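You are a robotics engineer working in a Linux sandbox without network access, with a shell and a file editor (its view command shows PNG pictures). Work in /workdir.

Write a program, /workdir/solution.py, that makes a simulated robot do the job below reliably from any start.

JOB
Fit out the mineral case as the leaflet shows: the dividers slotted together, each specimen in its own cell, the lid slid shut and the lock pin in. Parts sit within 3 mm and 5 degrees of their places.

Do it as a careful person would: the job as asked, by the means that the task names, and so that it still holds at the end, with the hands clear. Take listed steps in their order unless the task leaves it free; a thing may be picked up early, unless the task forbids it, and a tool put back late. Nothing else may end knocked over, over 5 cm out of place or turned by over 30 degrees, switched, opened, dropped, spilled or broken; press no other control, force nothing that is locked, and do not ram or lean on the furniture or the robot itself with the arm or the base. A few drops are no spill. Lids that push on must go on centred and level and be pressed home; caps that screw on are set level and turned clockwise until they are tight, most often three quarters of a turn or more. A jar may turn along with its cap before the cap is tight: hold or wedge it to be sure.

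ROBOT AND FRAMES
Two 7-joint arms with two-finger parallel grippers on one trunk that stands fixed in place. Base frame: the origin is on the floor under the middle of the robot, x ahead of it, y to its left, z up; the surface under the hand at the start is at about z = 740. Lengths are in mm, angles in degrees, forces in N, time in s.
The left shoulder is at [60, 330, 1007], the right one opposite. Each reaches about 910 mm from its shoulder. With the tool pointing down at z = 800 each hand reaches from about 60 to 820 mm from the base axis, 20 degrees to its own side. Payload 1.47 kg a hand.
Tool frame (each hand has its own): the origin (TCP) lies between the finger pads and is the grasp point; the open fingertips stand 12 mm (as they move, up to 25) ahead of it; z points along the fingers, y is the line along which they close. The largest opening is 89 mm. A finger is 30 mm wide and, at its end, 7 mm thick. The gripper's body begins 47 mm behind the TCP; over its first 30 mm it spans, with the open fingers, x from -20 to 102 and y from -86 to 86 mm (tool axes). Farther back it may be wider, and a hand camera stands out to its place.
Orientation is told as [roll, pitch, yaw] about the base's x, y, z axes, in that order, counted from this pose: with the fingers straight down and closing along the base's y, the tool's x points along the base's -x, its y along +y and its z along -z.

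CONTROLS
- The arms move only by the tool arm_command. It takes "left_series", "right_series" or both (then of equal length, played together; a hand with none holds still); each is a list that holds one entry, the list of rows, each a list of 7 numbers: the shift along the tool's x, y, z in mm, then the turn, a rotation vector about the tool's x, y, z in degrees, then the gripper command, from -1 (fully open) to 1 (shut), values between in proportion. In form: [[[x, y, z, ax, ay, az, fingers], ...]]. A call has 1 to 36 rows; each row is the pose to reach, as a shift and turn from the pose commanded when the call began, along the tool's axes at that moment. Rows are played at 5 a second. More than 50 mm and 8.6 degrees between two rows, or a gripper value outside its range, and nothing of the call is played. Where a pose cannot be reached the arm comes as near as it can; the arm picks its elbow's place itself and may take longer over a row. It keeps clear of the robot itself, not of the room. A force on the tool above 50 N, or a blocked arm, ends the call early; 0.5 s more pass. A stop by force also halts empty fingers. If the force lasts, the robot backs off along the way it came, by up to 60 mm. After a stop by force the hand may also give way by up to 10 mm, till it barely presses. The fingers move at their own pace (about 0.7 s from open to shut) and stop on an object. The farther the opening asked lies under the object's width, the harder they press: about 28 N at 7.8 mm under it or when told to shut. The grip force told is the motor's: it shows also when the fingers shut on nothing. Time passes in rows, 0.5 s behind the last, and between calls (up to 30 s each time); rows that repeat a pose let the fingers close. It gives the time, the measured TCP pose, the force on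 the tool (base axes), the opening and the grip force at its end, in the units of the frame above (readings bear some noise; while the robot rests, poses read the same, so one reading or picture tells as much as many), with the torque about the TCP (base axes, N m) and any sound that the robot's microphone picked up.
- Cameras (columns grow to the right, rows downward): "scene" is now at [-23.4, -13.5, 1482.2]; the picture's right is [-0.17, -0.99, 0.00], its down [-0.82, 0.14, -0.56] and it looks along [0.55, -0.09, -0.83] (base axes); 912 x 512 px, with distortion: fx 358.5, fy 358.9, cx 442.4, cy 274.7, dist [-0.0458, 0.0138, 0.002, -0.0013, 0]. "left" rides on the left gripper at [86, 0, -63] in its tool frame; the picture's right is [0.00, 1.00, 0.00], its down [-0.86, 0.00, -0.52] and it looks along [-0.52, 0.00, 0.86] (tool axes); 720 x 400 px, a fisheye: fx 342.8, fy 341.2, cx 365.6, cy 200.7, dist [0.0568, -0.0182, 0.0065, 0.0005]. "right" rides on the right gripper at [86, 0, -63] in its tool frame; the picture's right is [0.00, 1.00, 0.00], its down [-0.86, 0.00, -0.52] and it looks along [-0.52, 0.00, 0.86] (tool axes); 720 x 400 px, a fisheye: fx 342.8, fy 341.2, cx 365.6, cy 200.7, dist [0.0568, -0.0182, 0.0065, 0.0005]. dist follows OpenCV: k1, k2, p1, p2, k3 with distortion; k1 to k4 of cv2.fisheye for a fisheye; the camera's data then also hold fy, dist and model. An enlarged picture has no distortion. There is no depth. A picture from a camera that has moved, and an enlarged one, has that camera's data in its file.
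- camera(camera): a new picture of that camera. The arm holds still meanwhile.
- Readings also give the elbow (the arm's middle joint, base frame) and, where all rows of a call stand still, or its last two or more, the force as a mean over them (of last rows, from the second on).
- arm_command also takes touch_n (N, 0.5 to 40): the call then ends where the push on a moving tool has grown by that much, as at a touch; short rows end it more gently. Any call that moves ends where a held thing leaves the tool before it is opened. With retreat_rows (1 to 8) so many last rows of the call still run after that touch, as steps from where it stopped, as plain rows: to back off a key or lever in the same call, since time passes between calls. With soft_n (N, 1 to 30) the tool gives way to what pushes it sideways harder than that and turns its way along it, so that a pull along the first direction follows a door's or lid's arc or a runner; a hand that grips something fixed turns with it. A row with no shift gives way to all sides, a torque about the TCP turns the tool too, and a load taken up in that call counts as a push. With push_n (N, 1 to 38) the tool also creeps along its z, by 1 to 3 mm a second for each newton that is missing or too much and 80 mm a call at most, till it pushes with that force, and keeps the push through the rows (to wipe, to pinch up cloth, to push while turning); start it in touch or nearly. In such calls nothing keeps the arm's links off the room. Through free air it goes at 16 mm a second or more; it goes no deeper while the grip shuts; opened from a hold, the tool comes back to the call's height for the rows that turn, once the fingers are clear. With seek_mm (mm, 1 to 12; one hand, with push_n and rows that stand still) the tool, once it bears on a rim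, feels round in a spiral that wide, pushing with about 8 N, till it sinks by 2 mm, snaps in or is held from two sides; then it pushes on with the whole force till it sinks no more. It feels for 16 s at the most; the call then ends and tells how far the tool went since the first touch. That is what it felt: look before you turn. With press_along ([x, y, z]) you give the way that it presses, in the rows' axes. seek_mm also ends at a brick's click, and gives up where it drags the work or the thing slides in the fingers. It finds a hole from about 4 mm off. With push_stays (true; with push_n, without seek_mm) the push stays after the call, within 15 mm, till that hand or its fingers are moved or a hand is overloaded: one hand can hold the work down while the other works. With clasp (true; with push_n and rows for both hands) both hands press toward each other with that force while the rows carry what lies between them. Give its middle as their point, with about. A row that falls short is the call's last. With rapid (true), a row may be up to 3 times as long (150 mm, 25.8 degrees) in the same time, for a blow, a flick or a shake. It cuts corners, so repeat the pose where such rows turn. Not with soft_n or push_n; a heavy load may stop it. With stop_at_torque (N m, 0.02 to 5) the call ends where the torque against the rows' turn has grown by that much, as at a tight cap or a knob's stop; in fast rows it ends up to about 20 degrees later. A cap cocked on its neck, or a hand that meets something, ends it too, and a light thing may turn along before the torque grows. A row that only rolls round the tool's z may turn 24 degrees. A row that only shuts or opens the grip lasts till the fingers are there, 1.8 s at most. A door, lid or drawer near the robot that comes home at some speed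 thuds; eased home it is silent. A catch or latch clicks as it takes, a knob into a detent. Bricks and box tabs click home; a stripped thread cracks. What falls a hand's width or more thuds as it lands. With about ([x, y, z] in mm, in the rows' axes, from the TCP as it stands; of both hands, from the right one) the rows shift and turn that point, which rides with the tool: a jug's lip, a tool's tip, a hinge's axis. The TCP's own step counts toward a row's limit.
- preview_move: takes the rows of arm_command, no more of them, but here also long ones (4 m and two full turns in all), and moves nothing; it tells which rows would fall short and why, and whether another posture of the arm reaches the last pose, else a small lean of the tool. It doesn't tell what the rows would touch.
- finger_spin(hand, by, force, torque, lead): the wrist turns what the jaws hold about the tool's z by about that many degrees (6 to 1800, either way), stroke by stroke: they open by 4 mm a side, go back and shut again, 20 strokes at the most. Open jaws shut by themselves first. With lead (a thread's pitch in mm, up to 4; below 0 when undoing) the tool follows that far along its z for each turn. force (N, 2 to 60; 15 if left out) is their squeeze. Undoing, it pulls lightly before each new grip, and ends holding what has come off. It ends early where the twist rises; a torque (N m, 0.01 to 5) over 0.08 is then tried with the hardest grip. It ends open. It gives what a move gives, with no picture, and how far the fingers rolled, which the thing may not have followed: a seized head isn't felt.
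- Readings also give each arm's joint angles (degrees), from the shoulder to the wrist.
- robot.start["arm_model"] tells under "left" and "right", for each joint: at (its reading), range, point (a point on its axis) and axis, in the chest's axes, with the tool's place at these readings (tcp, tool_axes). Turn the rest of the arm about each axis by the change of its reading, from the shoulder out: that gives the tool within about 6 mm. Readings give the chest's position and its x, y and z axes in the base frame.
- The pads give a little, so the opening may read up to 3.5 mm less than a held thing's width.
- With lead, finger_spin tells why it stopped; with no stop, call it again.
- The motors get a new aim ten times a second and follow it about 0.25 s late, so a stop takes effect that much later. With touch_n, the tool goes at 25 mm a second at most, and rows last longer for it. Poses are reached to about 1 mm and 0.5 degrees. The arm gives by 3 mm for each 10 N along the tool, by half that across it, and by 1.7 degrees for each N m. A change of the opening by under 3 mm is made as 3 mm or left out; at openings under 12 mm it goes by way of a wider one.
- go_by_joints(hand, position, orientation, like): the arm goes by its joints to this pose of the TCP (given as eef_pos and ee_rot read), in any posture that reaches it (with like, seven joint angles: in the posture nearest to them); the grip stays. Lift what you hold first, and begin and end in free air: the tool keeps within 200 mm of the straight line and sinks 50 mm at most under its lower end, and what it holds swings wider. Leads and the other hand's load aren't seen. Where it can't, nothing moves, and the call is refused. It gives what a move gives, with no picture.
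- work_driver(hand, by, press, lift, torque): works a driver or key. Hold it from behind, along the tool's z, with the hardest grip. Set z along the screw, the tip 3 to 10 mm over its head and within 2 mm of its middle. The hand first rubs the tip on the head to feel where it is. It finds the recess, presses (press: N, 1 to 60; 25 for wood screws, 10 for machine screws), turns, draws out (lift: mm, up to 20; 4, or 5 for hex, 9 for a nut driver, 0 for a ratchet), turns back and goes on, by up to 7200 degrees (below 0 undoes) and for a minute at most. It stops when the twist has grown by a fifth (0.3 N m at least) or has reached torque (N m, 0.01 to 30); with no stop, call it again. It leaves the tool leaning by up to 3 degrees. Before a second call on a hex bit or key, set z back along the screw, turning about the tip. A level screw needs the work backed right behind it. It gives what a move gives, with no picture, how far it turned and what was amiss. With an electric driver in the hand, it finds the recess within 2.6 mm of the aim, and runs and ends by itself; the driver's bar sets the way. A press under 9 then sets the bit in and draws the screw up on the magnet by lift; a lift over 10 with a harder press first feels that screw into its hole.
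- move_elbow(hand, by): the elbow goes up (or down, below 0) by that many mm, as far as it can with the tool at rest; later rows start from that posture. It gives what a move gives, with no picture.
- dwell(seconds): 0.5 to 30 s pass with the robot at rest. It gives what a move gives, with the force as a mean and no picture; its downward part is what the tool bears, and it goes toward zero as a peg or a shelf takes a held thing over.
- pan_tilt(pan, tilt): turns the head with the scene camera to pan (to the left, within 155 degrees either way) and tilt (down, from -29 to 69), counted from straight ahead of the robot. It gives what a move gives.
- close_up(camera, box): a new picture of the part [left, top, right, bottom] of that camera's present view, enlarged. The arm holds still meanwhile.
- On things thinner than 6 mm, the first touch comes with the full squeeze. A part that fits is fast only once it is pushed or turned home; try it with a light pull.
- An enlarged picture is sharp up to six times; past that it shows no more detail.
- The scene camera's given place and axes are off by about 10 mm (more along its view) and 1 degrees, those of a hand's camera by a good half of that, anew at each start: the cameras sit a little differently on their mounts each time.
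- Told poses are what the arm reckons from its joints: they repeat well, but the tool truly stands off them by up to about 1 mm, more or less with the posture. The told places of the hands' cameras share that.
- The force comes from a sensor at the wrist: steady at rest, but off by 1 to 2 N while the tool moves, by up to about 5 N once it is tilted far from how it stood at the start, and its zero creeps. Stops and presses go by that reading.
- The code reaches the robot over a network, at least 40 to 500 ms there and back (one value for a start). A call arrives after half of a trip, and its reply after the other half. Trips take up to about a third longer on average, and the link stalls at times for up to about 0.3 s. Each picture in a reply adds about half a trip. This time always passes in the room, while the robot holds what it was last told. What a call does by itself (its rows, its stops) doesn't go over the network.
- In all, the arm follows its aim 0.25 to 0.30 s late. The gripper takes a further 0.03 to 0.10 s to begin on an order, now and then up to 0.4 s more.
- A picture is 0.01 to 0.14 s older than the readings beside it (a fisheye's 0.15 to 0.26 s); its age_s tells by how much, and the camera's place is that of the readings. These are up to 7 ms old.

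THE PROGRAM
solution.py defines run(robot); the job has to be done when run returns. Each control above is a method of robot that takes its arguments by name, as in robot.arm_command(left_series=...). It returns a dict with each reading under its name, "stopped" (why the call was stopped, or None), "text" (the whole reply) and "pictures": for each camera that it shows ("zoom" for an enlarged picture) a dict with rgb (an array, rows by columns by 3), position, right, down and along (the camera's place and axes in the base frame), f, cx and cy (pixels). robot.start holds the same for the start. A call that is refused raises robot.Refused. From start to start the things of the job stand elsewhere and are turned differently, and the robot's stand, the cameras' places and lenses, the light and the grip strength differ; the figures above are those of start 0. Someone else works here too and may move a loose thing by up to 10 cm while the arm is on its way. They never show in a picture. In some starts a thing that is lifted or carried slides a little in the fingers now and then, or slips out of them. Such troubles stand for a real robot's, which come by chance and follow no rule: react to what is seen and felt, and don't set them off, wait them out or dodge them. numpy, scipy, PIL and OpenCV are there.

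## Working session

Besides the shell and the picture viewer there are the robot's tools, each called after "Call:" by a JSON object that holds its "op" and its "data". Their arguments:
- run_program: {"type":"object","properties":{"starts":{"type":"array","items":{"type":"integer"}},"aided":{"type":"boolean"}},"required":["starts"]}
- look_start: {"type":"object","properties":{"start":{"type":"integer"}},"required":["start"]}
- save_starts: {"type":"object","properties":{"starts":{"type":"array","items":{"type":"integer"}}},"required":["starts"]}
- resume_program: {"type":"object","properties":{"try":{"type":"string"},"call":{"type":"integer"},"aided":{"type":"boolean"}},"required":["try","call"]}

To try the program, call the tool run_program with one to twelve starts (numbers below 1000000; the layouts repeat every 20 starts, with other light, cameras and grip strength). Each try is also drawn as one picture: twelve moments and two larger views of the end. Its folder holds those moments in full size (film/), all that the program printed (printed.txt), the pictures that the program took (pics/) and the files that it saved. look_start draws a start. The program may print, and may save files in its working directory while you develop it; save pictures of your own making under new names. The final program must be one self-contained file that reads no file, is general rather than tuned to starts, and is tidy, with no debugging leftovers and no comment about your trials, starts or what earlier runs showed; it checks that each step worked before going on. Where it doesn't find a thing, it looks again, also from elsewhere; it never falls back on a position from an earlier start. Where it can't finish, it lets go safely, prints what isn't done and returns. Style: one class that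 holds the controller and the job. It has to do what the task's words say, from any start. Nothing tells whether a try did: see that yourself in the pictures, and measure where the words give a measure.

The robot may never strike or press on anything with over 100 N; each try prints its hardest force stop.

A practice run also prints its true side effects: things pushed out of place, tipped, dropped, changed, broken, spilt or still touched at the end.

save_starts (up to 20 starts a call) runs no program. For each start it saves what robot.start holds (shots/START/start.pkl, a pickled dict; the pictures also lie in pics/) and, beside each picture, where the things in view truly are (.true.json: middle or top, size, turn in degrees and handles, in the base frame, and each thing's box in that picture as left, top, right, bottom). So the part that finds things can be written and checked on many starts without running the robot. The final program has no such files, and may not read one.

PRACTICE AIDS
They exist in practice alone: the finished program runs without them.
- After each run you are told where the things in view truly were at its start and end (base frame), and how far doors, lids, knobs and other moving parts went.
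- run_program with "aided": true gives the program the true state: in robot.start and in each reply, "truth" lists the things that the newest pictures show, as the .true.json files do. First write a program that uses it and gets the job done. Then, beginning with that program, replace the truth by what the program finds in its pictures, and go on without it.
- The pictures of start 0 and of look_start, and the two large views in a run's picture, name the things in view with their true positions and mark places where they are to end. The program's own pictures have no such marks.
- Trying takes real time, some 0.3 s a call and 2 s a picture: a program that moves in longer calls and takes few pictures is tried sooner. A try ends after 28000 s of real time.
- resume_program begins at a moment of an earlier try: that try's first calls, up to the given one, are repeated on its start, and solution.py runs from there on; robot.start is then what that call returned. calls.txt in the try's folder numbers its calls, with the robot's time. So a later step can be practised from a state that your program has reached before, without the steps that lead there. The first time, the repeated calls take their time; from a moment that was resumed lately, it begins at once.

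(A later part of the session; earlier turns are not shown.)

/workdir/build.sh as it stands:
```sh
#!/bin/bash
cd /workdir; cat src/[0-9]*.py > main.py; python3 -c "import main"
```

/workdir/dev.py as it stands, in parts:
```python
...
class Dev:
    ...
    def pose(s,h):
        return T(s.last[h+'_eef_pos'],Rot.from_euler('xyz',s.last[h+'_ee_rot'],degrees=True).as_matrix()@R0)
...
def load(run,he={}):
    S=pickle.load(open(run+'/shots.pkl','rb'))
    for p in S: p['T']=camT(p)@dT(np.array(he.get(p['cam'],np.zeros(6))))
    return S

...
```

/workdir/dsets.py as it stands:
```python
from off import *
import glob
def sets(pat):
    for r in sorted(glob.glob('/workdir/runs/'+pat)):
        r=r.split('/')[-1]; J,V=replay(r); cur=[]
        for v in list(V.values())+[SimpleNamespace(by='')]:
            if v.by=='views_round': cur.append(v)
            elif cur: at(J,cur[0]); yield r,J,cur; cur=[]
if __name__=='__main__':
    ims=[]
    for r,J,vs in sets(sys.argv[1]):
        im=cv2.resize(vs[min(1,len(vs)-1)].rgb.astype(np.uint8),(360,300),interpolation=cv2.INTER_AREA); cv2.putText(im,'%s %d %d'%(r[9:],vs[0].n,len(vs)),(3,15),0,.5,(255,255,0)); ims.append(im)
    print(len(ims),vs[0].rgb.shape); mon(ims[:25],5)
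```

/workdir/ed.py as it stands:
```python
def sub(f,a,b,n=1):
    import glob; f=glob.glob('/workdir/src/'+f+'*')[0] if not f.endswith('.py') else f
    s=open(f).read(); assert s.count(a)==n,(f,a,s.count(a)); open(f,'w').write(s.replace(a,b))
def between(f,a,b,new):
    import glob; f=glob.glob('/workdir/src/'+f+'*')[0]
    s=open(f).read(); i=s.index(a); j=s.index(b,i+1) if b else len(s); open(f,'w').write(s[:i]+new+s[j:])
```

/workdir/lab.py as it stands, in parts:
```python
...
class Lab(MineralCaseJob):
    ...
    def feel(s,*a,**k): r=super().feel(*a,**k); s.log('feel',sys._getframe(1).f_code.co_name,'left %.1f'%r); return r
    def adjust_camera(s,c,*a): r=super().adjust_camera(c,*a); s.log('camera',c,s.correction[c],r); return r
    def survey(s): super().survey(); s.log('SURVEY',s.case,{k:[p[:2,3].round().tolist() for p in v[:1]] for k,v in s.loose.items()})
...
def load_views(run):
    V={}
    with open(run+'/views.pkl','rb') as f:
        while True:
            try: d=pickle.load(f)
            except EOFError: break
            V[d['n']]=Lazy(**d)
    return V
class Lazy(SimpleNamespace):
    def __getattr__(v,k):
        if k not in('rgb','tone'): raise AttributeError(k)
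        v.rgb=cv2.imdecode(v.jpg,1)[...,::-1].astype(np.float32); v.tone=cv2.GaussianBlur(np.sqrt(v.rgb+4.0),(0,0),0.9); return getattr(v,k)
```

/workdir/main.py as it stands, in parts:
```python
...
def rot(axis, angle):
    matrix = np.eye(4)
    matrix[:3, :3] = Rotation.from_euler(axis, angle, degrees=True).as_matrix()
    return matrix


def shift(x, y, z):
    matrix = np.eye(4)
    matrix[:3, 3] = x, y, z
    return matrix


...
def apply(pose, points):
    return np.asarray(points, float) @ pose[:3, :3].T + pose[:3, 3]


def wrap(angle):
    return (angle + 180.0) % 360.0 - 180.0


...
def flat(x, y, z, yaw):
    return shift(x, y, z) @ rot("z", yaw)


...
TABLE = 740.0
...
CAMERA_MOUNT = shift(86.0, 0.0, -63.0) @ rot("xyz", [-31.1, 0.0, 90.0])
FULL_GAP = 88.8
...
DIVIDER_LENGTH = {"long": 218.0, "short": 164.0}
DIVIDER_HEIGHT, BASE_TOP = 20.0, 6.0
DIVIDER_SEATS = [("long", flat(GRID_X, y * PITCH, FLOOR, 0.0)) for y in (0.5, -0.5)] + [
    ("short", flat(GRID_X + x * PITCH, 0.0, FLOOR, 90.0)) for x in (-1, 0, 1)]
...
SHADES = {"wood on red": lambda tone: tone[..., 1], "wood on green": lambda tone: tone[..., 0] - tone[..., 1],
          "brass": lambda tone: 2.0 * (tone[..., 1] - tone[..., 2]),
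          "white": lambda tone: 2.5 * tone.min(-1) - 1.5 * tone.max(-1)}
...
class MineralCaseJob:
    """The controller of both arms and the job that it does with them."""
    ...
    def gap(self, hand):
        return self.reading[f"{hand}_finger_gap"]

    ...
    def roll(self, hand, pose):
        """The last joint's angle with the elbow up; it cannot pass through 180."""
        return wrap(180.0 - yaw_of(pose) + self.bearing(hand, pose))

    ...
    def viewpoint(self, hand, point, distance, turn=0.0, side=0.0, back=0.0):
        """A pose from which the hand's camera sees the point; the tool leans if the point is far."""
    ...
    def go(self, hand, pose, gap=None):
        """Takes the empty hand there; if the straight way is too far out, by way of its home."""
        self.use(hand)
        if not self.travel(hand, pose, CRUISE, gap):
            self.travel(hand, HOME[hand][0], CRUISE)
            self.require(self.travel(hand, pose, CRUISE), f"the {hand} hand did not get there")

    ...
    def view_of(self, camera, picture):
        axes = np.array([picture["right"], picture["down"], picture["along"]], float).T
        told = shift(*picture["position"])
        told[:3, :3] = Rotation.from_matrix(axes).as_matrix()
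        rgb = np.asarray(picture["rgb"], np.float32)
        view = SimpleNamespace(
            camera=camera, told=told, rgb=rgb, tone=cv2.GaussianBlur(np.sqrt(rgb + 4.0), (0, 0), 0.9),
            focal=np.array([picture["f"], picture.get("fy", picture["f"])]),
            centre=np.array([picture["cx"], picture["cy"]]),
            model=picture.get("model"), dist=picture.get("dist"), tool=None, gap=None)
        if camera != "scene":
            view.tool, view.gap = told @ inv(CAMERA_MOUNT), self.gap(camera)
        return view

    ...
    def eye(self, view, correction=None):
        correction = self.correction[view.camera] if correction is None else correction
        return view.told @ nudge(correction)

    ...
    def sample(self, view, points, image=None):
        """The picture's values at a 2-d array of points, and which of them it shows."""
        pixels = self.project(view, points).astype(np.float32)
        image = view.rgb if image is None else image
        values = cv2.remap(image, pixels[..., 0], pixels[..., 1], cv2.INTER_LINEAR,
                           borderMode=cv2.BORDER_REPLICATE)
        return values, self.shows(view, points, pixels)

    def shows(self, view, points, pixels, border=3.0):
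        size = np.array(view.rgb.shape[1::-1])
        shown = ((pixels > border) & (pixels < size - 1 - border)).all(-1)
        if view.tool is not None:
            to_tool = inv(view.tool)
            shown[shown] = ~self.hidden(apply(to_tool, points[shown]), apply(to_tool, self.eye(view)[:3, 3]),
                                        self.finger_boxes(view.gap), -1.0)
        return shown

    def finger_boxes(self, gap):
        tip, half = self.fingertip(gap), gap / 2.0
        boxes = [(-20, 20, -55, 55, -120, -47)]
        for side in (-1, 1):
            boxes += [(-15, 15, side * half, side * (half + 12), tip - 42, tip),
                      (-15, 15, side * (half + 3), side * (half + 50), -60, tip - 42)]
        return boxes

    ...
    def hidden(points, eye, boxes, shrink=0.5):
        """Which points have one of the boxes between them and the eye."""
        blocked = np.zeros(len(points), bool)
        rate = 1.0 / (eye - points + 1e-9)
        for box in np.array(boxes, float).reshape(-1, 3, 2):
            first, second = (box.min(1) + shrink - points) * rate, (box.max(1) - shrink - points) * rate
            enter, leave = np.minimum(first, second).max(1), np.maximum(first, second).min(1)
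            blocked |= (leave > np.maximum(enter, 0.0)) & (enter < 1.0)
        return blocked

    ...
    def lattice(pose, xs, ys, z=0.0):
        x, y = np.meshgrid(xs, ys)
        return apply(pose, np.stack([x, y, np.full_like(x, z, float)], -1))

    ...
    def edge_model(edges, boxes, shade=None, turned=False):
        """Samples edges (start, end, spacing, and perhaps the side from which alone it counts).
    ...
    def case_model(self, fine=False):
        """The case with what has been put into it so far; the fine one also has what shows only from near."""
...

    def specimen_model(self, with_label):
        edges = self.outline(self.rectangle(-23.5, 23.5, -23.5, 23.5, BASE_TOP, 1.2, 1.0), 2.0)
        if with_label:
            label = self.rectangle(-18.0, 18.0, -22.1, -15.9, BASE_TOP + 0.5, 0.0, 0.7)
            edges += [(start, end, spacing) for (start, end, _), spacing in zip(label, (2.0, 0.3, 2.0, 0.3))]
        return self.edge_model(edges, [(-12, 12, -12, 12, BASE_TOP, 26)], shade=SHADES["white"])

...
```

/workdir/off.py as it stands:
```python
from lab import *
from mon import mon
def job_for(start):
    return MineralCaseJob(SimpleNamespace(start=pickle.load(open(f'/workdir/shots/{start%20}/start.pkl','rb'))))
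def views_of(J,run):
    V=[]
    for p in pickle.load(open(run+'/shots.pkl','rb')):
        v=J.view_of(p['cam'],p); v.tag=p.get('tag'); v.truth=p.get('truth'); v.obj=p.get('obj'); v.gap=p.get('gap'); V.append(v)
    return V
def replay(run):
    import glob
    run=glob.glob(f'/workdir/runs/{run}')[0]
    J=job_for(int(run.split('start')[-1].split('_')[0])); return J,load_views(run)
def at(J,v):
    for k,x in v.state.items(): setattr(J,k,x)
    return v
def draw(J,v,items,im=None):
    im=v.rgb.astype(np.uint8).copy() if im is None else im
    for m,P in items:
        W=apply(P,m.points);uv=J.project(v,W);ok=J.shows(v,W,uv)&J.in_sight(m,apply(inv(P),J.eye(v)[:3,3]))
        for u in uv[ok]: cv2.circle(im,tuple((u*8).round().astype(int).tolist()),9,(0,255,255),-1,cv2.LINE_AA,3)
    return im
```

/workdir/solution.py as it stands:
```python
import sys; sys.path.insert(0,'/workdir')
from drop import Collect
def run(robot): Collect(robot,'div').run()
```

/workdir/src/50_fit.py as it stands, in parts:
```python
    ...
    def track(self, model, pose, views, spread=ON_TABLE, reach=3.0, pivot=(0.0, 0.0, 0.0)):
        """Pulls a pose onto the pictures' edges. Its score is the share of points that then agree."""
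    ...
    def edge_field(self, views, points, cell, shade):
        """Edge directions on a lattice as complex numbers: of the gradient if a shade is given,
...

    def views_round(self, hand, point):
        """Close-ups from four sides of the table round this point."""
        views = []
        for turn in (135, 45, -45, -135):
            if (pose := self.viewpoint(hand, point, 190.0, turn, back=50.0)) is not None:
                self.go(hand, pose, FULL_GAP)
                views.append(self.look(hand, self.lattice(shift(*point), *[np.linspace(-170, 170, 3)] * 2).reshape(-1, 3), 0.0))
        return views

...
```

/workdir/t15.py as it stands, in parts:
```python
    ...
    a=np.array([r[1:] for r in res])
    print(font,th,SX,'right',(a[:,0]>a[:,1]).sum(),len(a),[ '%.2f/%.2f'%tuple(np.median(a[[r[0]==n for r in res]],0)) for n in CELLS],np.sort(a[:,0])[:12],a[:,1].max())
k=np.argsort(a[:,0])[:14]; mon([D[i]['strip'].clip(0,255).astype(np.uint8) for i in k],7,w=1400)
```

View /workdir/pics/a.png

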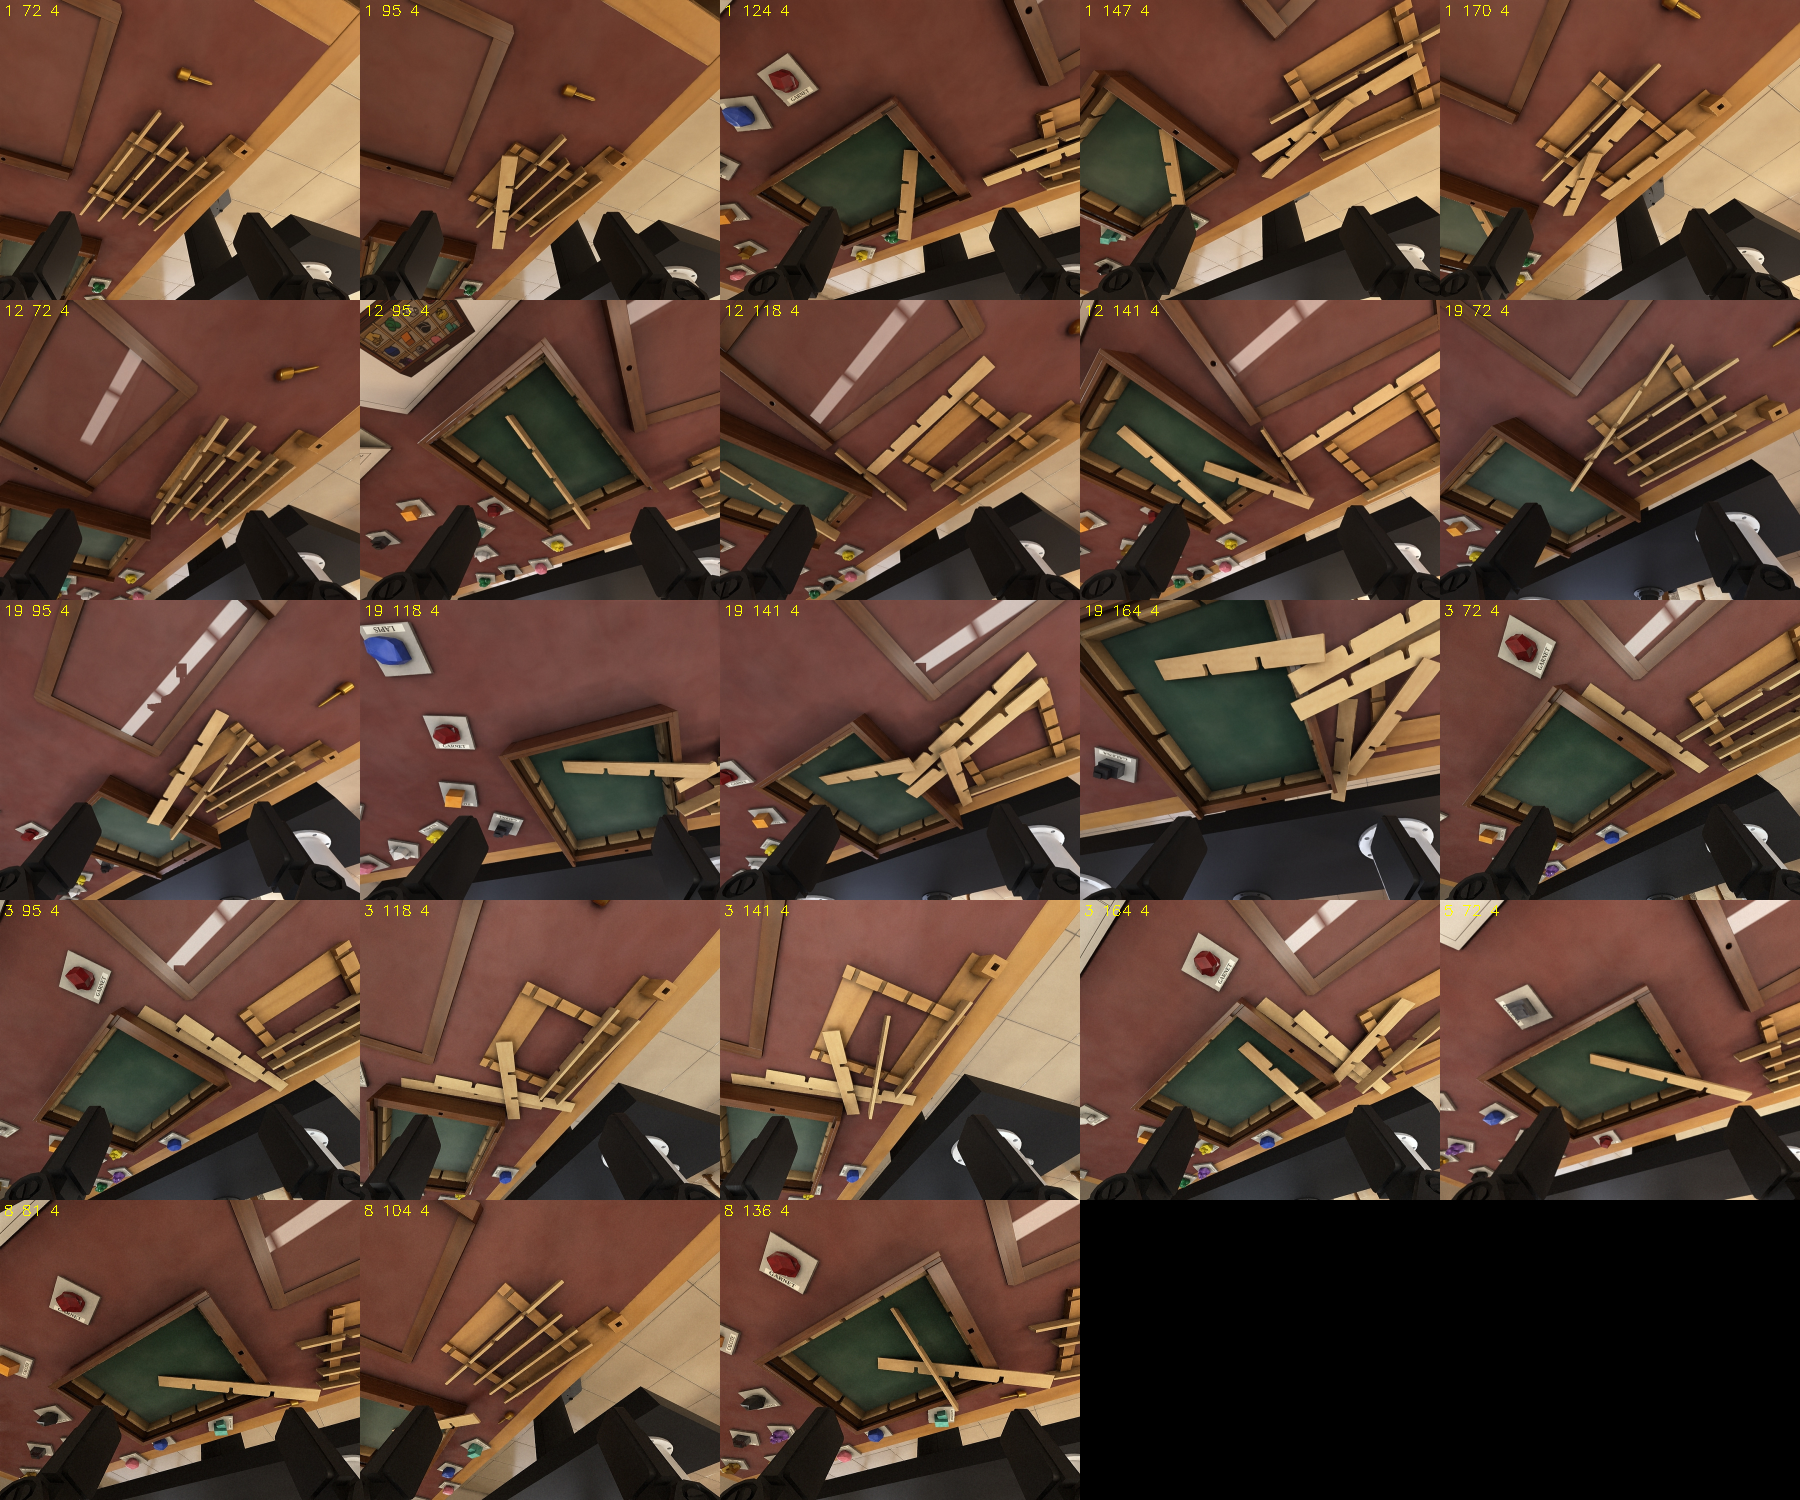

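```bash
cd /workdir; cat > r1.py <<'E'
from dsets import *
from multiprocessing import Pool
def box_model(size,spacing):
    half=np.array(size)/2; edges=[]
    for axis in range(3):
        for a in(-1,1):
            for b in(-1,1):
                end=np.roll((1,a,b),axis)*half
                edges.append((end*np.roll((-1,1,1),axis),end,spacing[axis]))
    return MineralCaseJob.edge_model(edges,[np.c_[-half,half].ravel()])
def volumes(J,views,centre,cell=2.0):
    across=np.arange(-200,200,cell); E=[];W=[]
    for z in np.arange(0,80,cell):
        pts=J.lattice(shift(*centre),across,across,z); E.append(J.edge_field(views,pts,cell,None))
        W.append(np.min([np.where(sh,SHADES['brass'](t),9) for t,sh in (J.sample(v,pts,v.tone) for v in views)],0))
    W=np.array(W); W[W==9]=0
    return np.array(E),W
def roam(J,E,W,centre,half,seed=0,N=150000,cell=2.0):
    rng=np.random.default_rng(seed); org=np.array(centre)-(200,200,0); top=np.array(E.shape[::-1])-1
    xs=np.linspace(-half+5,half-5,7)
    P=np.array([(x,y,z) for x in xs for y in(-2,2) for z in(-10,10)]+[(x,0,z) for x in(-half,half) for z in(-6,0,6)],np.float32); A=np.array([(1,0,0)]*28+[(0,0,1)]*6,np.float32)
    I=np.array([(x,0,z) for x in np.linspace(-half+4,half-4,6) for z in(-6,6)],np.float32)
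    Wn=np.clip((W-np.median(W))/2.5,0,1).astype(np.float32)
    def look(vol,R,t,pts):
        ix=np.clip(np.round(((R@pts.T).transpose(0,2,1)+(t-org)[:,None])/cell).astype(np.int32),0,top); return vol[ix[...,2],ix[...,1],ix[...,0]]
    def score(S,E,Wn):
        R=Rotation.from_euler('xyz',S[:,3:],degrees=True).as_matrix().astype(np.float32); t=S[:,:3]
        d=R@A.T; d=d[:,0]+1j*d[:,1]
        low=(t[:,2]-abs(R[:,2])@(half,2,10))
        return -(look(E,R,t,P)*d.conj()**2).real.mean(1)+look(Wn,R,t,I).mean(1)-0.1*np.maximum(TABLE-2-low,0)
    S=np.c_[centre+rng.uniform((-130,-130,2),(130,130,55),(N,3)),rng.uniform(0,180,N),rng.normal(0,10,N),rng.uniform(0,180,N)]
    for blur,keep,steps,size in((2.0,6000,10,4.0),(1.0,1500,25,2.0),(0.0,600,40,1.0)):
        e=ndimage.gaussian_filter(E,(0,blur,blur)) if blur else E; w=ndimage.gaussian_filter(Wn,(0,blur,blur)) if blur else Wn
        sc=np.concatenate([score(s,e,w) for s in np.array_split(S,len(S)//10000+1)]); k=np.argsort(-sc)[:keep]; S,sc=S[k],sc[k]
        for _ in range(steps):
            st=rng.normal(0,size,S.shape)*(5,1,1.5,8,0.7,0.6)*(rng.uniform(size=S.shape)<0.45)
            T=S+st; T[:,:3]=S[:,:3]+Rotation.from_euler('zy',S[:,[5]]*(1,0),degrees=True).apply(st[:,:3]*(1,1,1))
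            s2=score(T,e,w); b=s2>sc; S[b],sc[b]=T[b],s2[b]
    out=[]
    for k in np.argsort(-sc):
        Pz=shift(*S[k,:3])@rot('xyz',S[k,3:])
        ends=apply(Pz,[(-half,0,0),(half,0,0)])
        if all(min(norm(ends-o),norm(ends[::-1]-o))>12 for _,_,o in out): out.append((sc[k],Pz,ends))
        if len(out)==20: break
    return out
def centre_of(vs): 
    return np.r_[np.mean([apply(v.tool,(-50,0,190))[:2] for v in vs],0),TABLE]
def prep(a):
    for r,J,vs in sets(a):
        c=centre_of(vs); t=time.time(); E,W=volumes(J,vs,c); np.savez(f'/tmp/vol_{r}_{vs[0].n}.npz',E=E,W=W.astype(np.float32))
    return time.time()-t
def work(a):
    res=[]
    for r,J,vs in sets(a):
        kind=DIVIDER_SEATS[vs[0].step[1][0]][0]; half=DIVIDER_LENGTH[kind]/2; c=centre_of(vs); z=np.load(f'/tmp/vol_{r}_{vs[0].n}.npz'); t=time.time()
        out=roam(J,z['E'],z['W'],c,half); m=box_model((2*half,4,20),(5,1.5,1.5)); t=time.time()-t
        fits=[(J.track(m,P,vs,(10,10,10,15,5,5),2.5),s) for s,P,_ in out]
        T={tuple(a['centre']):a['yaw'] for v in vs for a in v.truth if kind in a['name']}
        def tr(P):
            d=[(norm(P[:3,3]-c),abs(wrap(2*(y-np.degrees(np.arctan2(P[1,0],P[0,0])))))/2) for c,y in T.items()]; return min(d)
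        s=f'{r[9:]} {vs[0].n} {kind} {t:.0f}s n={len(T)}: '; seen=[]
        for f,sc in sorted(fits,key=lambda f:-f[0].score):
            if any(norm(f.pose[:3,3]-o)<4 for o in seen): continue
            seen.append(f.pose[:3,3]); d,a=tr(f.pose); s+=('T' if d<5 and a<4 else 'n' if d<25 and a<5 else 'x')+'%.2f/%.2f '%(f.score,sc)
            if len(seen)==5: break
        res.append(s)
    return res
if __name__=='__main__':
    runs=['023_start%d'%k for k in(1,3,5,8,12,19)]
    if len(sys.argv)>1: print(Pool(2).map(prep,runs))
    for x in Pool(2).map(work,runs,1): print('\n'.join(x))
E
time OMP_NUM_THREADS=1 python3 r1.py prep
```

```text
[7.444111585617065, 7.449099063873291, 7.947079420089722, 7.882489442825317, 8.093483924865723, 6.615844011306763]multiprocessing.pool.RemoteTraceback: 
"""
Traceback (most recent call last):
  File "/workdir/r1.py", line 64, in work
    seen.append(f.pose[:3,3]); d,a=tr(f.pose); s+=('T' if d<5 and a<4 else 'n' if d<25 and a<5 else 'x')+'%.2f/%.2f '%(f.score,sc)
                                   ~~^^^^^^^^
  File "/workdir/r1.py", line 60, in tr
    d=[(norm(P[:3,3]-c),abs(wrap(2*(y-np.degrees(np.arctan2(P[1,0],P[0,0])))))/2) for c,y in T.items()]; return min(d)
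                                                                                                                ~~~^^^
ValueError: min() iterable argument is empty
"""

The above exception was the direct cause of the following exception:

Traceback (most recent call last):
  File "/workdir/r1.py", line 71, in <module>
    for x in Pool(2).map(work,runs,1): print('\n'.join(x))
             ~~~~~~~~~~~^^^^^^^^^^^^^
ValueError: min() iterable argument is empty

real	2m1.971s
user	3m31.175s
sys	0m1.846s
```

```bash
cd /workdir; sed -i 's/return min(d)$/return min(d,default=(99,99))/' r1.py; time OMP_NUM_THREADS=1 python3 r1.py
```

```text
1 72 long 1s n=2: T0.89/1.54 T0.72/1.59 x0.46/1.55 x0.45/1.50 x0.45/1.45 
1 95 long 1s n=2: T0.93/1.91 T0.72/1.47 x0.69/1.51 n0.67/1.51 x0.42/1.47 
1 124 short 1s n=3: x0.87/1.80 T0.77/1.71 x0.71/1.60 x0.69/1.80 x0.66/1.69 
1 147 short 1s n=3: T0.87/1.76 x0.59/1.74 x0.57/1.76 n0.54/1.70 n0.51/1.69 
1 170 short 1s n=3: T0.87/1.79 T0.81/1.76 x0.71/1.69 x0.68/1.71 n0.64/1.67 
3 72 long 1s n=2: n0.71/1.66 x0.59/1.59 x0.54/1.57 x0.52/1.57 x0.49/1.59 
3 95 long 1s n=2: T0.90/1.53 n0.71/1.58 x0.54/1.53 x0.46/1.60 x0.45/1.57 
3 118 short 1s n=3: T0.90/1.57 T0.89/1.72 x0.68/1.56 x0.67/1.57 n0.62/1.57 
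3 141 short 1s n=3: T0.88/1.64 T0.79/1.58 n0.70/1.64 n0.68/1.56 n0.67/1.58 
3 164 short 1s n=3: T0.74/1.60 T0.73/1.74 x0.60/1.45 x0.59/1.50 x0.58/1.55 
5 72 long 1s n=2: T0.76/1.47 n0.61/1.39 n0.58/1.39 n0.56/1.43 x0.53/1.51 
8 81 long 1s n=2: T0.86/1.85 x0.68/1.41 n0.68/1.39 x0.67/1.50 x0.67/1.53 
8 104 short 1s n=3: T0.87/1.50 x0.70/1.60 n0.70/1.57 x0.69/1.59 n0.59/1.65 
8 136 short 1s n=3: x0.71/1.57 x0.65/1.53 x0.65/1.60 x0.64/1.57 x0.63/1.61 
12 72 long 1s n=2: T0.88/1.40 T0.80/1.65 n0.67/1.40 x0.67/1.37 x0.64/1.43 
12 95 long 1s n=2: T0.87/1.43 n0.72/1.38 x0.67/1.36 x0.67/1.38 x0.67/1.38 
12 118 short 1s n=0: x0.88/1.65 x0.60/1.65 x0.54/1.58 x0.54/1.78 x0.54/1.59 
12 141 short 1s n=0: x0.80/1.72 x0.77/1.77 x0.71/1.63 x0.70/1.78 x0.70/1.71 
19 72 long 1s n=2: T0.82/1.50 T0.80/1.61 x0.72/1.52 n0.50/1.50 x0.44/1.48 
19 95 long 1s n=2: T0.82/1.42 T0.72/1.48 x0.67/1.46 x0.62/1.43 x0.62/1.39 
19 118 short 1s n=3: T0.81/1.49 n0.64/1.49 n0.62/1.45 n0.58/1.42 x0.54/1.70 
19 141 short 1s n=3: T0.80/1.65 x0.65/1.62 x0.56/1.68 x0.55/1.72 x0.54/1.70 
19 164 short 1s n=3: n0.62/1.58 x0.58/1.67 T0.58/1.57 n0.57/1.59 x0.56/1.60 
real	0m26.565s
user	0m45.430s
sys	0m1.126s
```

```bash
cd /workdir; cat > r2.py <<'E'
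from r1 import *
ims=[]
for r,n in(('023_start8',136),('023_start3',72),('023_start1',124)):
  for _,J,vs in sets(r):
    if vs[0].n!=n: continue
    kind=DIVIDER_SEATS[vs[0].step[1][0]][0]; half=DIVIDER_LENGTH[kind]/2; c=centre_of(vs); z=np.load(f'/tmp/vol_{r}_{vs[0].n}.npz')
    out=roam(J,z['E'],z['W'],c,half); m=box_model((2*half,4,20),(5,1.5,1.5))
    f=max((J.track(m,P,vs,(10,10,10,15,5,5),2.5) for s,P,_ in out),key=lambda f:f.score); print(f.pose[:3].round(2).tolist(),f.seen)
    ims+=[draw(J,v,[(m,f.pose)]) for v in vs]
mon(ims,4,w=1800)
E
python3 r2.py
```

```text
[[0.46, 0.3, 0.84, 500.85], [0.85, 0.11, -0.51, -212.16], [-0.24, 0.95, -0.21, 770.68]] 571
[[0.06, -1.0, -0.0, 375.05], [1.0, 0.06, 0.0, -516.32], [-0.0, -0.0, 1.0, 757.22]] 425
[[0.05, 0.02, 1.0, 494.91], [1.0, 0.0, -0.05, -389.21], [-0.0, 1.0, -0.02, 755.43]] 515
```

View /workdir/pics/a.png

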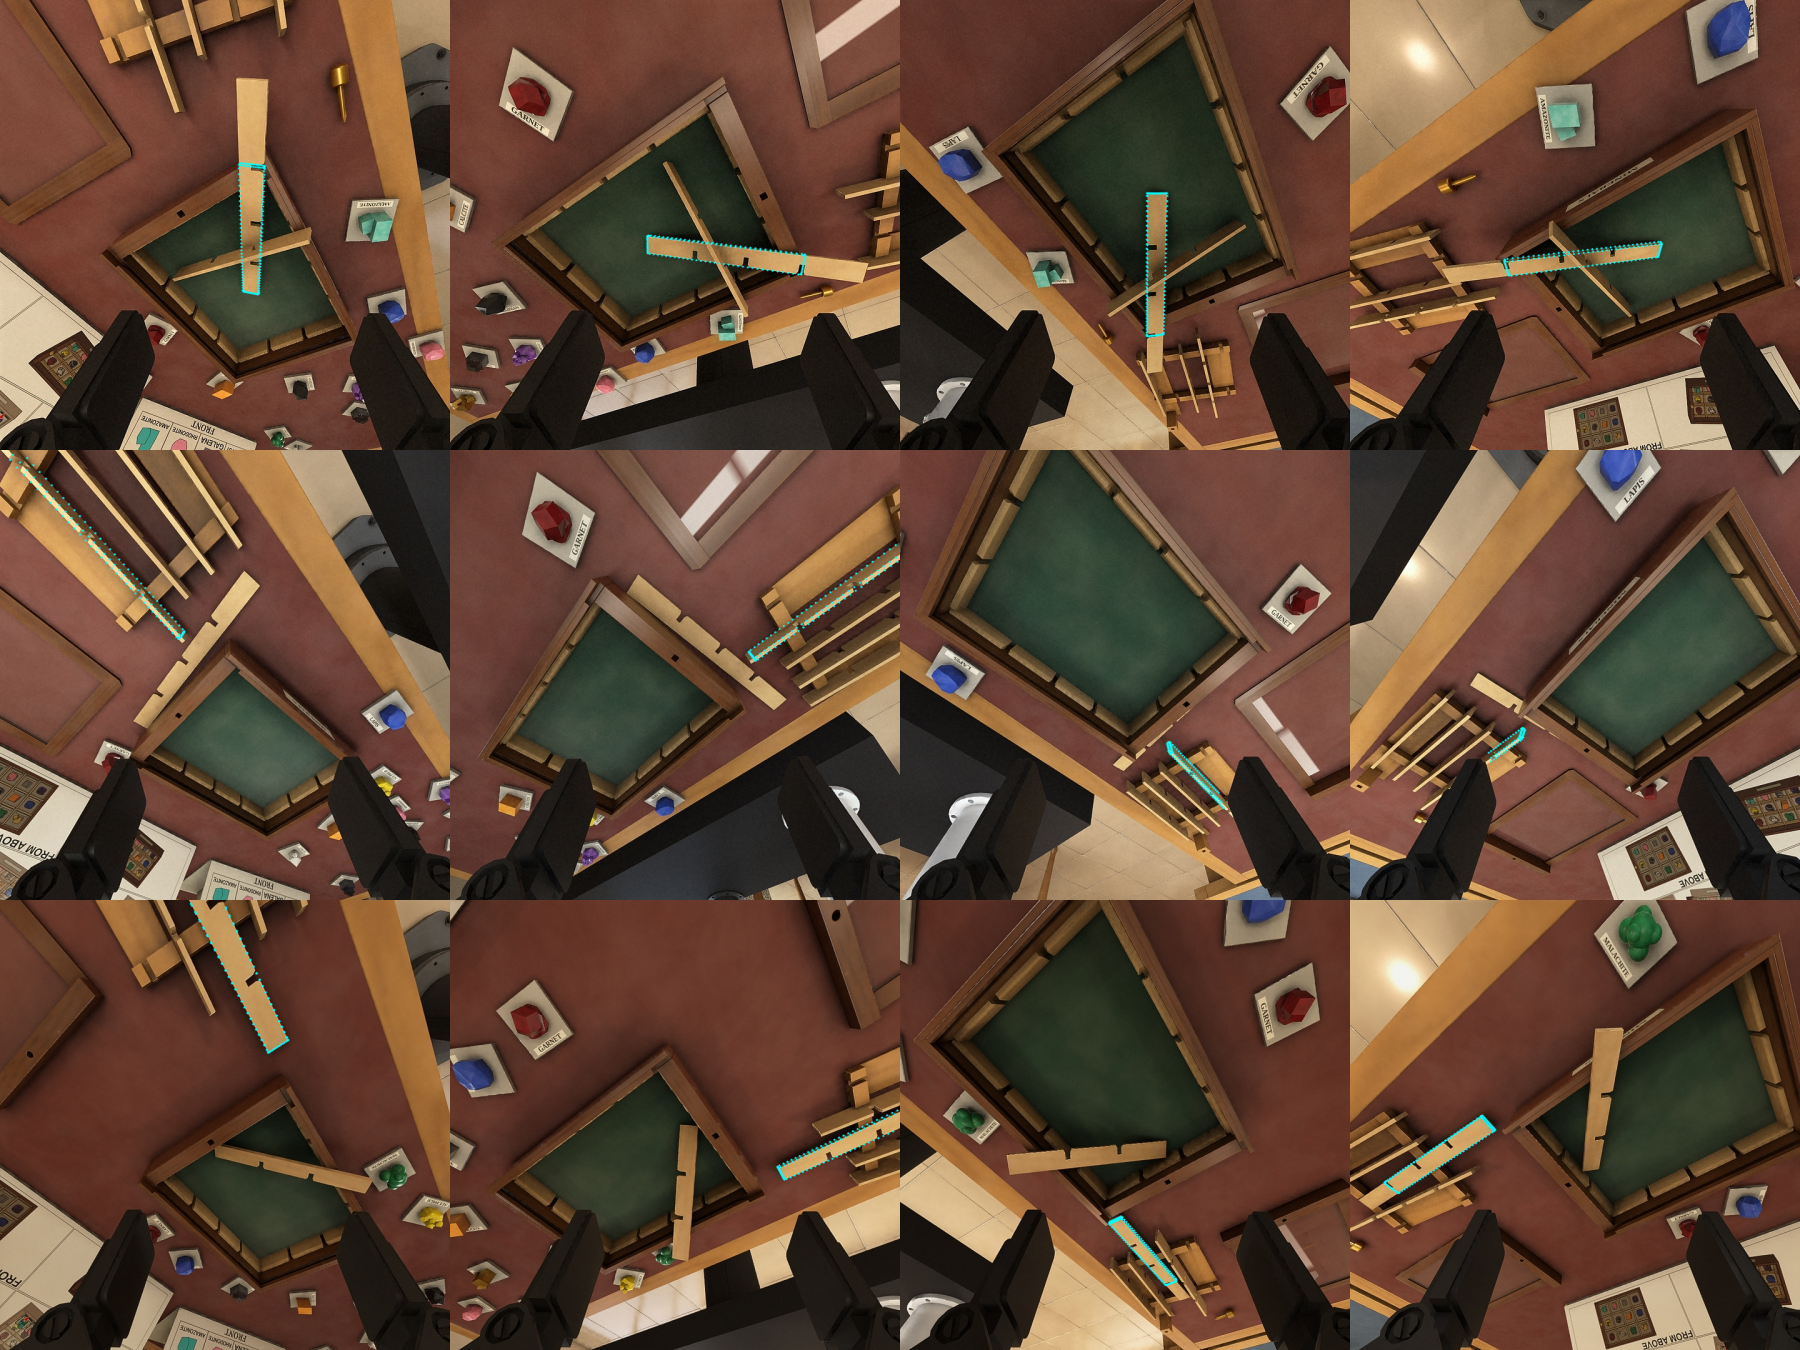

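```bash
cd /workdir; python3 - <<'E'
from ed import *
sub('30','''model=picture.get("model"), dist=picture.get("dist"), tool=None, gap=None)''','''model=picture.get("model"), dist=picture.get("dist"), tool=None, gap=None, screens=[])''')
sub('30','''            view.tool, view.gap = told @ inv(CAMERA_MOUNT), self.gap(camera)
''','''            view.tool = told @ inv(CAMERA_MOUNT)
            view.screens = [(view.tool, self.finger_boxes(self.gap(camera)))]
''')
sub('30',''', tool=None, gap=None, screens''',''', tool=None, screens''')
sub('30','''        size = np.array(view.rgb.shape[1::-1])
        shown = ((pixels > border) & (pixels < size - 1 - border)).all(-1)
        if view.tool is not None:
            to_tool = inv(view.tool)
            shown[shown] = ~self.hidden(apply(to_tool, points[shown]), apply(to_tool, self.eye(view)[:3, 3]),
                                        self.finger_boxes(view.gap), -1.0)
''','''        """Which points lie in the picture and not behind its screens, each a pose with boxes."""
        size = np.array(view.rgb.shape[1::-1])
        shown = ((pixels > border) & (pixels < size - 1 - border)).all(-1)
        for pose, boxes in view.screens:
            shown[shown] = ~self.hidden(apply(inv(pose), points[shown]), apply(inv(pose), self.eye(view)[:3, 3]),
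                                        boxes, -1.0)
''')
sub('30','''        rate = 1.0 / (eye - points + 1e-9)
        for box in np.array(boxes, float).reshape(-1, 3, 2):
            first, second = (box.min(1) + shrink - points) * rate, (box.max(1) - shrink - points) * rate
            enter, leave = np.minimum(first, second).max(1), np.maximum(first, second).min(1)
''','''        start, rate = np.ascontiguousarray(points.T), np.ascontiguousarray(1.0 / (eye - points + 1e-9).T)
        for box in np.sort(np.array(boxes, float).reshape(-1, 3, 2)):
            first, second = (box[:, :1] + shrink - start) * rate, (box[:, 1:] - shrink - start) * rate
            enter, leave = np.minimum(first, second).max(0), np.maximum(first, second).min(0)
''')
sub('40','''    def specimen_model(''','''    def bar_model(self, kind):
        """A divider as a plain bar about its middle, for one that may lie on any side."""
        half = np.array([DIVIDER_LENGTH[kind], 4.0, DIVIDER_HEIGHT]) / 2.0
        edges = [(half * np.roll((-1, a, b), axis), half * np.roll((1, a, b), axis), spacing)
                 for axis, spacing in enumerate((5.0, 1.5, 1.5)) for a in (-1, 1) for b in (-1, 1)]
        return self.edge_model(edges, [np.c_[-half, half].ravel()])

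    def specimen_model(''')
between('50','    def views_round(','    def adjust_camera(','''    def roam(self, model, views, centre, shade, roll):
        """Fits of a model that may lie tilted, at any height, near this point; the best comes first.
        Random poses climb to where the views agree on its edges and show its shade inside them."""
        cell, rng = 2.0, np.random.default_rng(0)
        origin, across = np.subtract(centre, (220.0, 220.0, 0.0)), np.arange(0.0, 440.0, cell)
        layers = [self.lattice(shift(*origin), across, across, z) for z in np.arange(0.0, 84.0, cell)]
        edges = np.array([self.edge_field(views, layer, cell, None) for layer in layers])
        shades = [shade(view.tone) - np.median(shade(view.tone)) for view in views]
        shades = [np.clip(1.5 * image / np.percentile(image, 99.0), 0.0, 1.0) for image in shades]
        samples = np.array([[self.sample(view, layer, image) for layer in layers] for view, image in zip(views, shades)])
        colour = samples.prod(1 + 1).sum(0) / np.maximum(samples[:, :, 1].sum(0), 1.0)
        chosen = np.linspace(0, len(model.points) - 1, 36).astype(int)
        points, along = model.points[chosen], model.along[chosen]
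        inner = (0.87 * points + 0.13 * points.mean(0))[::2]

        def score(states, edges, colour):
            turns = Rotation.from_euler("xyz", states[:, 3:], degrees=True).as_matrix()
            at, inside = ((turns @ spots.T + (states[:, :3] - origin)[..., None]) / cell for spots in (points, inner))
            ways = turns @ along.T
            field, tint = (volume[tuple(np.clip(np.rint(spots[:, 2 - k]).astype(int), 0, volume.shape[k] - 1) for k in range(3))]
                           for volume, spots in ((edges, at), (colour, inside)))
            return (tint.mean(1) - (field * (ways[:, 0] - 1j * ways[:, 1]) ** 2).real.mean(1)
                    + 0.2 * np.minimum(at[:, 2].min(1) + 1.0, 0.0))

        count, degrees = 400000, np.degrees(1.0 / abs(points - points.mean(0)).max(0)[[1, 0, 0]]).clip(0.0, 6.0)
        states = np.c_[centre + rng.uniform((-160, -160, -2), (160, 160, 60), (count, 3)),
                       rng.normal(0.0, (roll, 12.0), (count, 2)), rng.uniform(0.0, 360.0, count)]
        for blur, keep, steps in ((2.0, 12000, 12), (1.0, 3000, 30), (0.3, 800, 60)):
            volumes = [ndimage.gaussian_filter(volume, (0, blur, blur)) for volume in (edges, colour)]
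            scores = np.concatenate([score(part, *volumes) for part in np.array_split(states, 40)])
            states, scores = self.best_apart(states, scores, (20, 20, 10, 45, 10, 12), keep)
            for _ in range(steps):
                step = rng.normal(0.0, 0.6 + 1.7 * blur, states.shape) * (rng.random(states.shape) < 0.45)
                way = rng.choice((1.0, 6.0), len(states)) * step[:, 0] + 1j * step[:, 1]
                way *= np.exp(1j * np.radians(states[:, 5]))
                trial = states + np.c_[way.real, way.imag, 1.5 * step[:, 2], step[:, 3:] * degrees]
                trial_scores = score(trial, *volumes)
                better = trial_scores > scores
                states[better], scores[better] = trial[better], trial_scores[better]
        fits = [self.track(model, shift(*state[:3]) @ rot("xyz", state[3:]), views, (10, 10, 10, 15, 10, 10), 2.5)
                for state in self.best_apart(states, scores, (12, 12, 6, 1e4, 1e4, 1e4), 50)[0]]
        return sorted(fits, key=lambda fit: -fit.score * fit.seen / (fit.seen + 40.0))

    @staticmethod
    def best_apart(states, scores, bins, count):
        """So many of the best states, no two from one bin, and their scores."""
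        order = np.argsort(-scores)[:10 * count]
        first = np.unique(np.round(states[order] / bins).astype(int), axis=0, return_index=True)[1]
        kept = order[np.sort(first)[:count]]
        return states[kept], scores[kept]

    def views_round(self, hand, point):
        """Close-ups from four sides of the table round this point, with the case screened off."""
        views, circle = [], [apply(flat(*point, turn), (160, 0, 0)) for turn in range(0, 360, 30)]
        for turn in (135, 45, -45, -135):
            if (pose := self.viewpoint(hand, point, 190.0, turn, back=50.0)) is not None:
                self.go(hand, pose, FULL_GAP)
                views.append(self.look(hand, circle, 0.0))
                views[-1].screens.append((self.case, self.case_model().boxes))
        return views

''')
sub('50','samples.prod(1 + 1)','samples.prod(2)')
sub('lab.py',"        if k not in('rgb','tone'): raise AttributeError(k)\n","        if k=='screens': v.screens=[(v.tool,MineralCaseJob.finger_boxes(MineralCaseJob,v.gap))] if v.tool is not None else []; return v.screens\n        if k not in('rgb','tone'): raise AttributeError(k)\n")
E
./build.sh; cat > r3.py <<'E'
from dsets import *
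from multiprocessing import Pool
def centre_of(vs): return np.r_[np.mean([apply(v.tool,(-50,0,190))[:2] for v in vs],0),TABLE]
def work(a):
    res=[]
    for r,J,vs in sets(a):
        for v in vs: v.screens=v.screens[:1]+[(J.case,J.case_model().boxes)]
        kind=DIVIDER_SEATS[vs[0].step[1][0]][0]; c=centre_of(vs); t=time.time()
        fits=J.roam(J.bar_model(kind),vs,c,SHADES['brass'],70.0); t=time.time()-t
        T={tuple(a['centre']):a['yaw'] for v in vs for a in v.truth if kind in a['name']}
        def tr(P):
            d=[(norm(P[:3,3]-c),abs(wrap(2*(y-np.degrees(np.arctan2(P[1,0],P[0,0])))))/2) for c,y in T.items()]; return min(d,default=(99,99))
        s=f'{r[9:]} {vs[0].n} {kind} {t:.0f}s: '; seen=[]
        for f in fits:
            if any(norm(f.pose[:3,3]-o)<4 for o in seen): continue
            seen.append(f.pose[:3,3]); d,a=tr(f.pose); st=abs(f.pose[2,2])>.98 and abs(f.pose[2,3]-757)<3
            s+=('T' if d<5 and a<4 else 'n' if d<25 and a<5 else 'x')+('s' if st else '')+'%.0f/%d '%(100*f.score,f.seen)
            if len(seen)==5: break
        res.append(s)
    return res
if __name__=='__main__':
    for x in Pool(2).map(work,['023_start%d'%k for k in(1,3,5,8,12,19)],1): print('\n'.join(x))
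E
time OMP_NUM_THREADS=1 python3 r3.py
```

```text
1 72 long 11s: Ts89/704 Ts84/705 x56/706 x50/720 x50/761 
1 95 long 11s: T93/748 n77/710 n53/746 T50/749 n42/746 
1 124 short 10s: x87/510 T79/547 x72/455 x47/240 x43/423 
1 147 short 12s: T87/631 T88/487 T70/631 ns68/542 xs64/473 
1 170 short 13s: T87/596 T81/617 xs74/571 xs71/596 n63/563 
3 72 long 11s: T84/551 T69/428 xs56/565 x52/538 n48/498 
3 95 long 11s: T92/748 x58/501 x57/505 x56/569 T55/556 
3 118 short 10s: T92/621 ns75/590 x68/583 x67/583 ns65/566 
3 141 short 11s: T81/547 ns69/576 ns67/577 n60/623 xs57/591 
3 164 short 13s: T85/481 T73/578 n71/475 n68/509 x68/506 
5 72 long 13s: T76/722 Ts63/512 n61/719 n61/725 x59/342 
8 81 long 12s: T86/781 x68/706 x53/311 x48/315 x45/365 
8 104 short 11s: T74/684 n70/684 xs70/594 x67/669 n64/648 
8 136 short 10s: x66/569 x62/561 x45/340 x46/272 x47/232 
12 72 long 12s: T79/705 n66/704 x42/714 x41/658 x40/660 
12 95 long 10s: T91/616 T87/397 n74/677 n59/412 ns53/396 
12 118 short 11s: x69/583 x70/458 xs60/554 x59/547 xs58/565 
12 141 short 12s: x81/560 x80/500 x77/606 x76/535 x71/604 
19 72 long 11s: x50/687 x49/671 x45/589 x44/534 x44/560 
19 95 long 12s: T83/721 T73/681 n66/753 n66/752 n65/756 
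19 118 short 11s: T81/591 n64/579 x55/202 x56/185 x51/301 
19 141 short 10s: T80/579 n64/573 x63/563 Ts62/519 xs60/509 
19 164 short 10s: x77/458 T76/468 T75/477 n67/455 n66/462 
real	2m24.898s
user	4m12.300s
sys	0m3.653s
```

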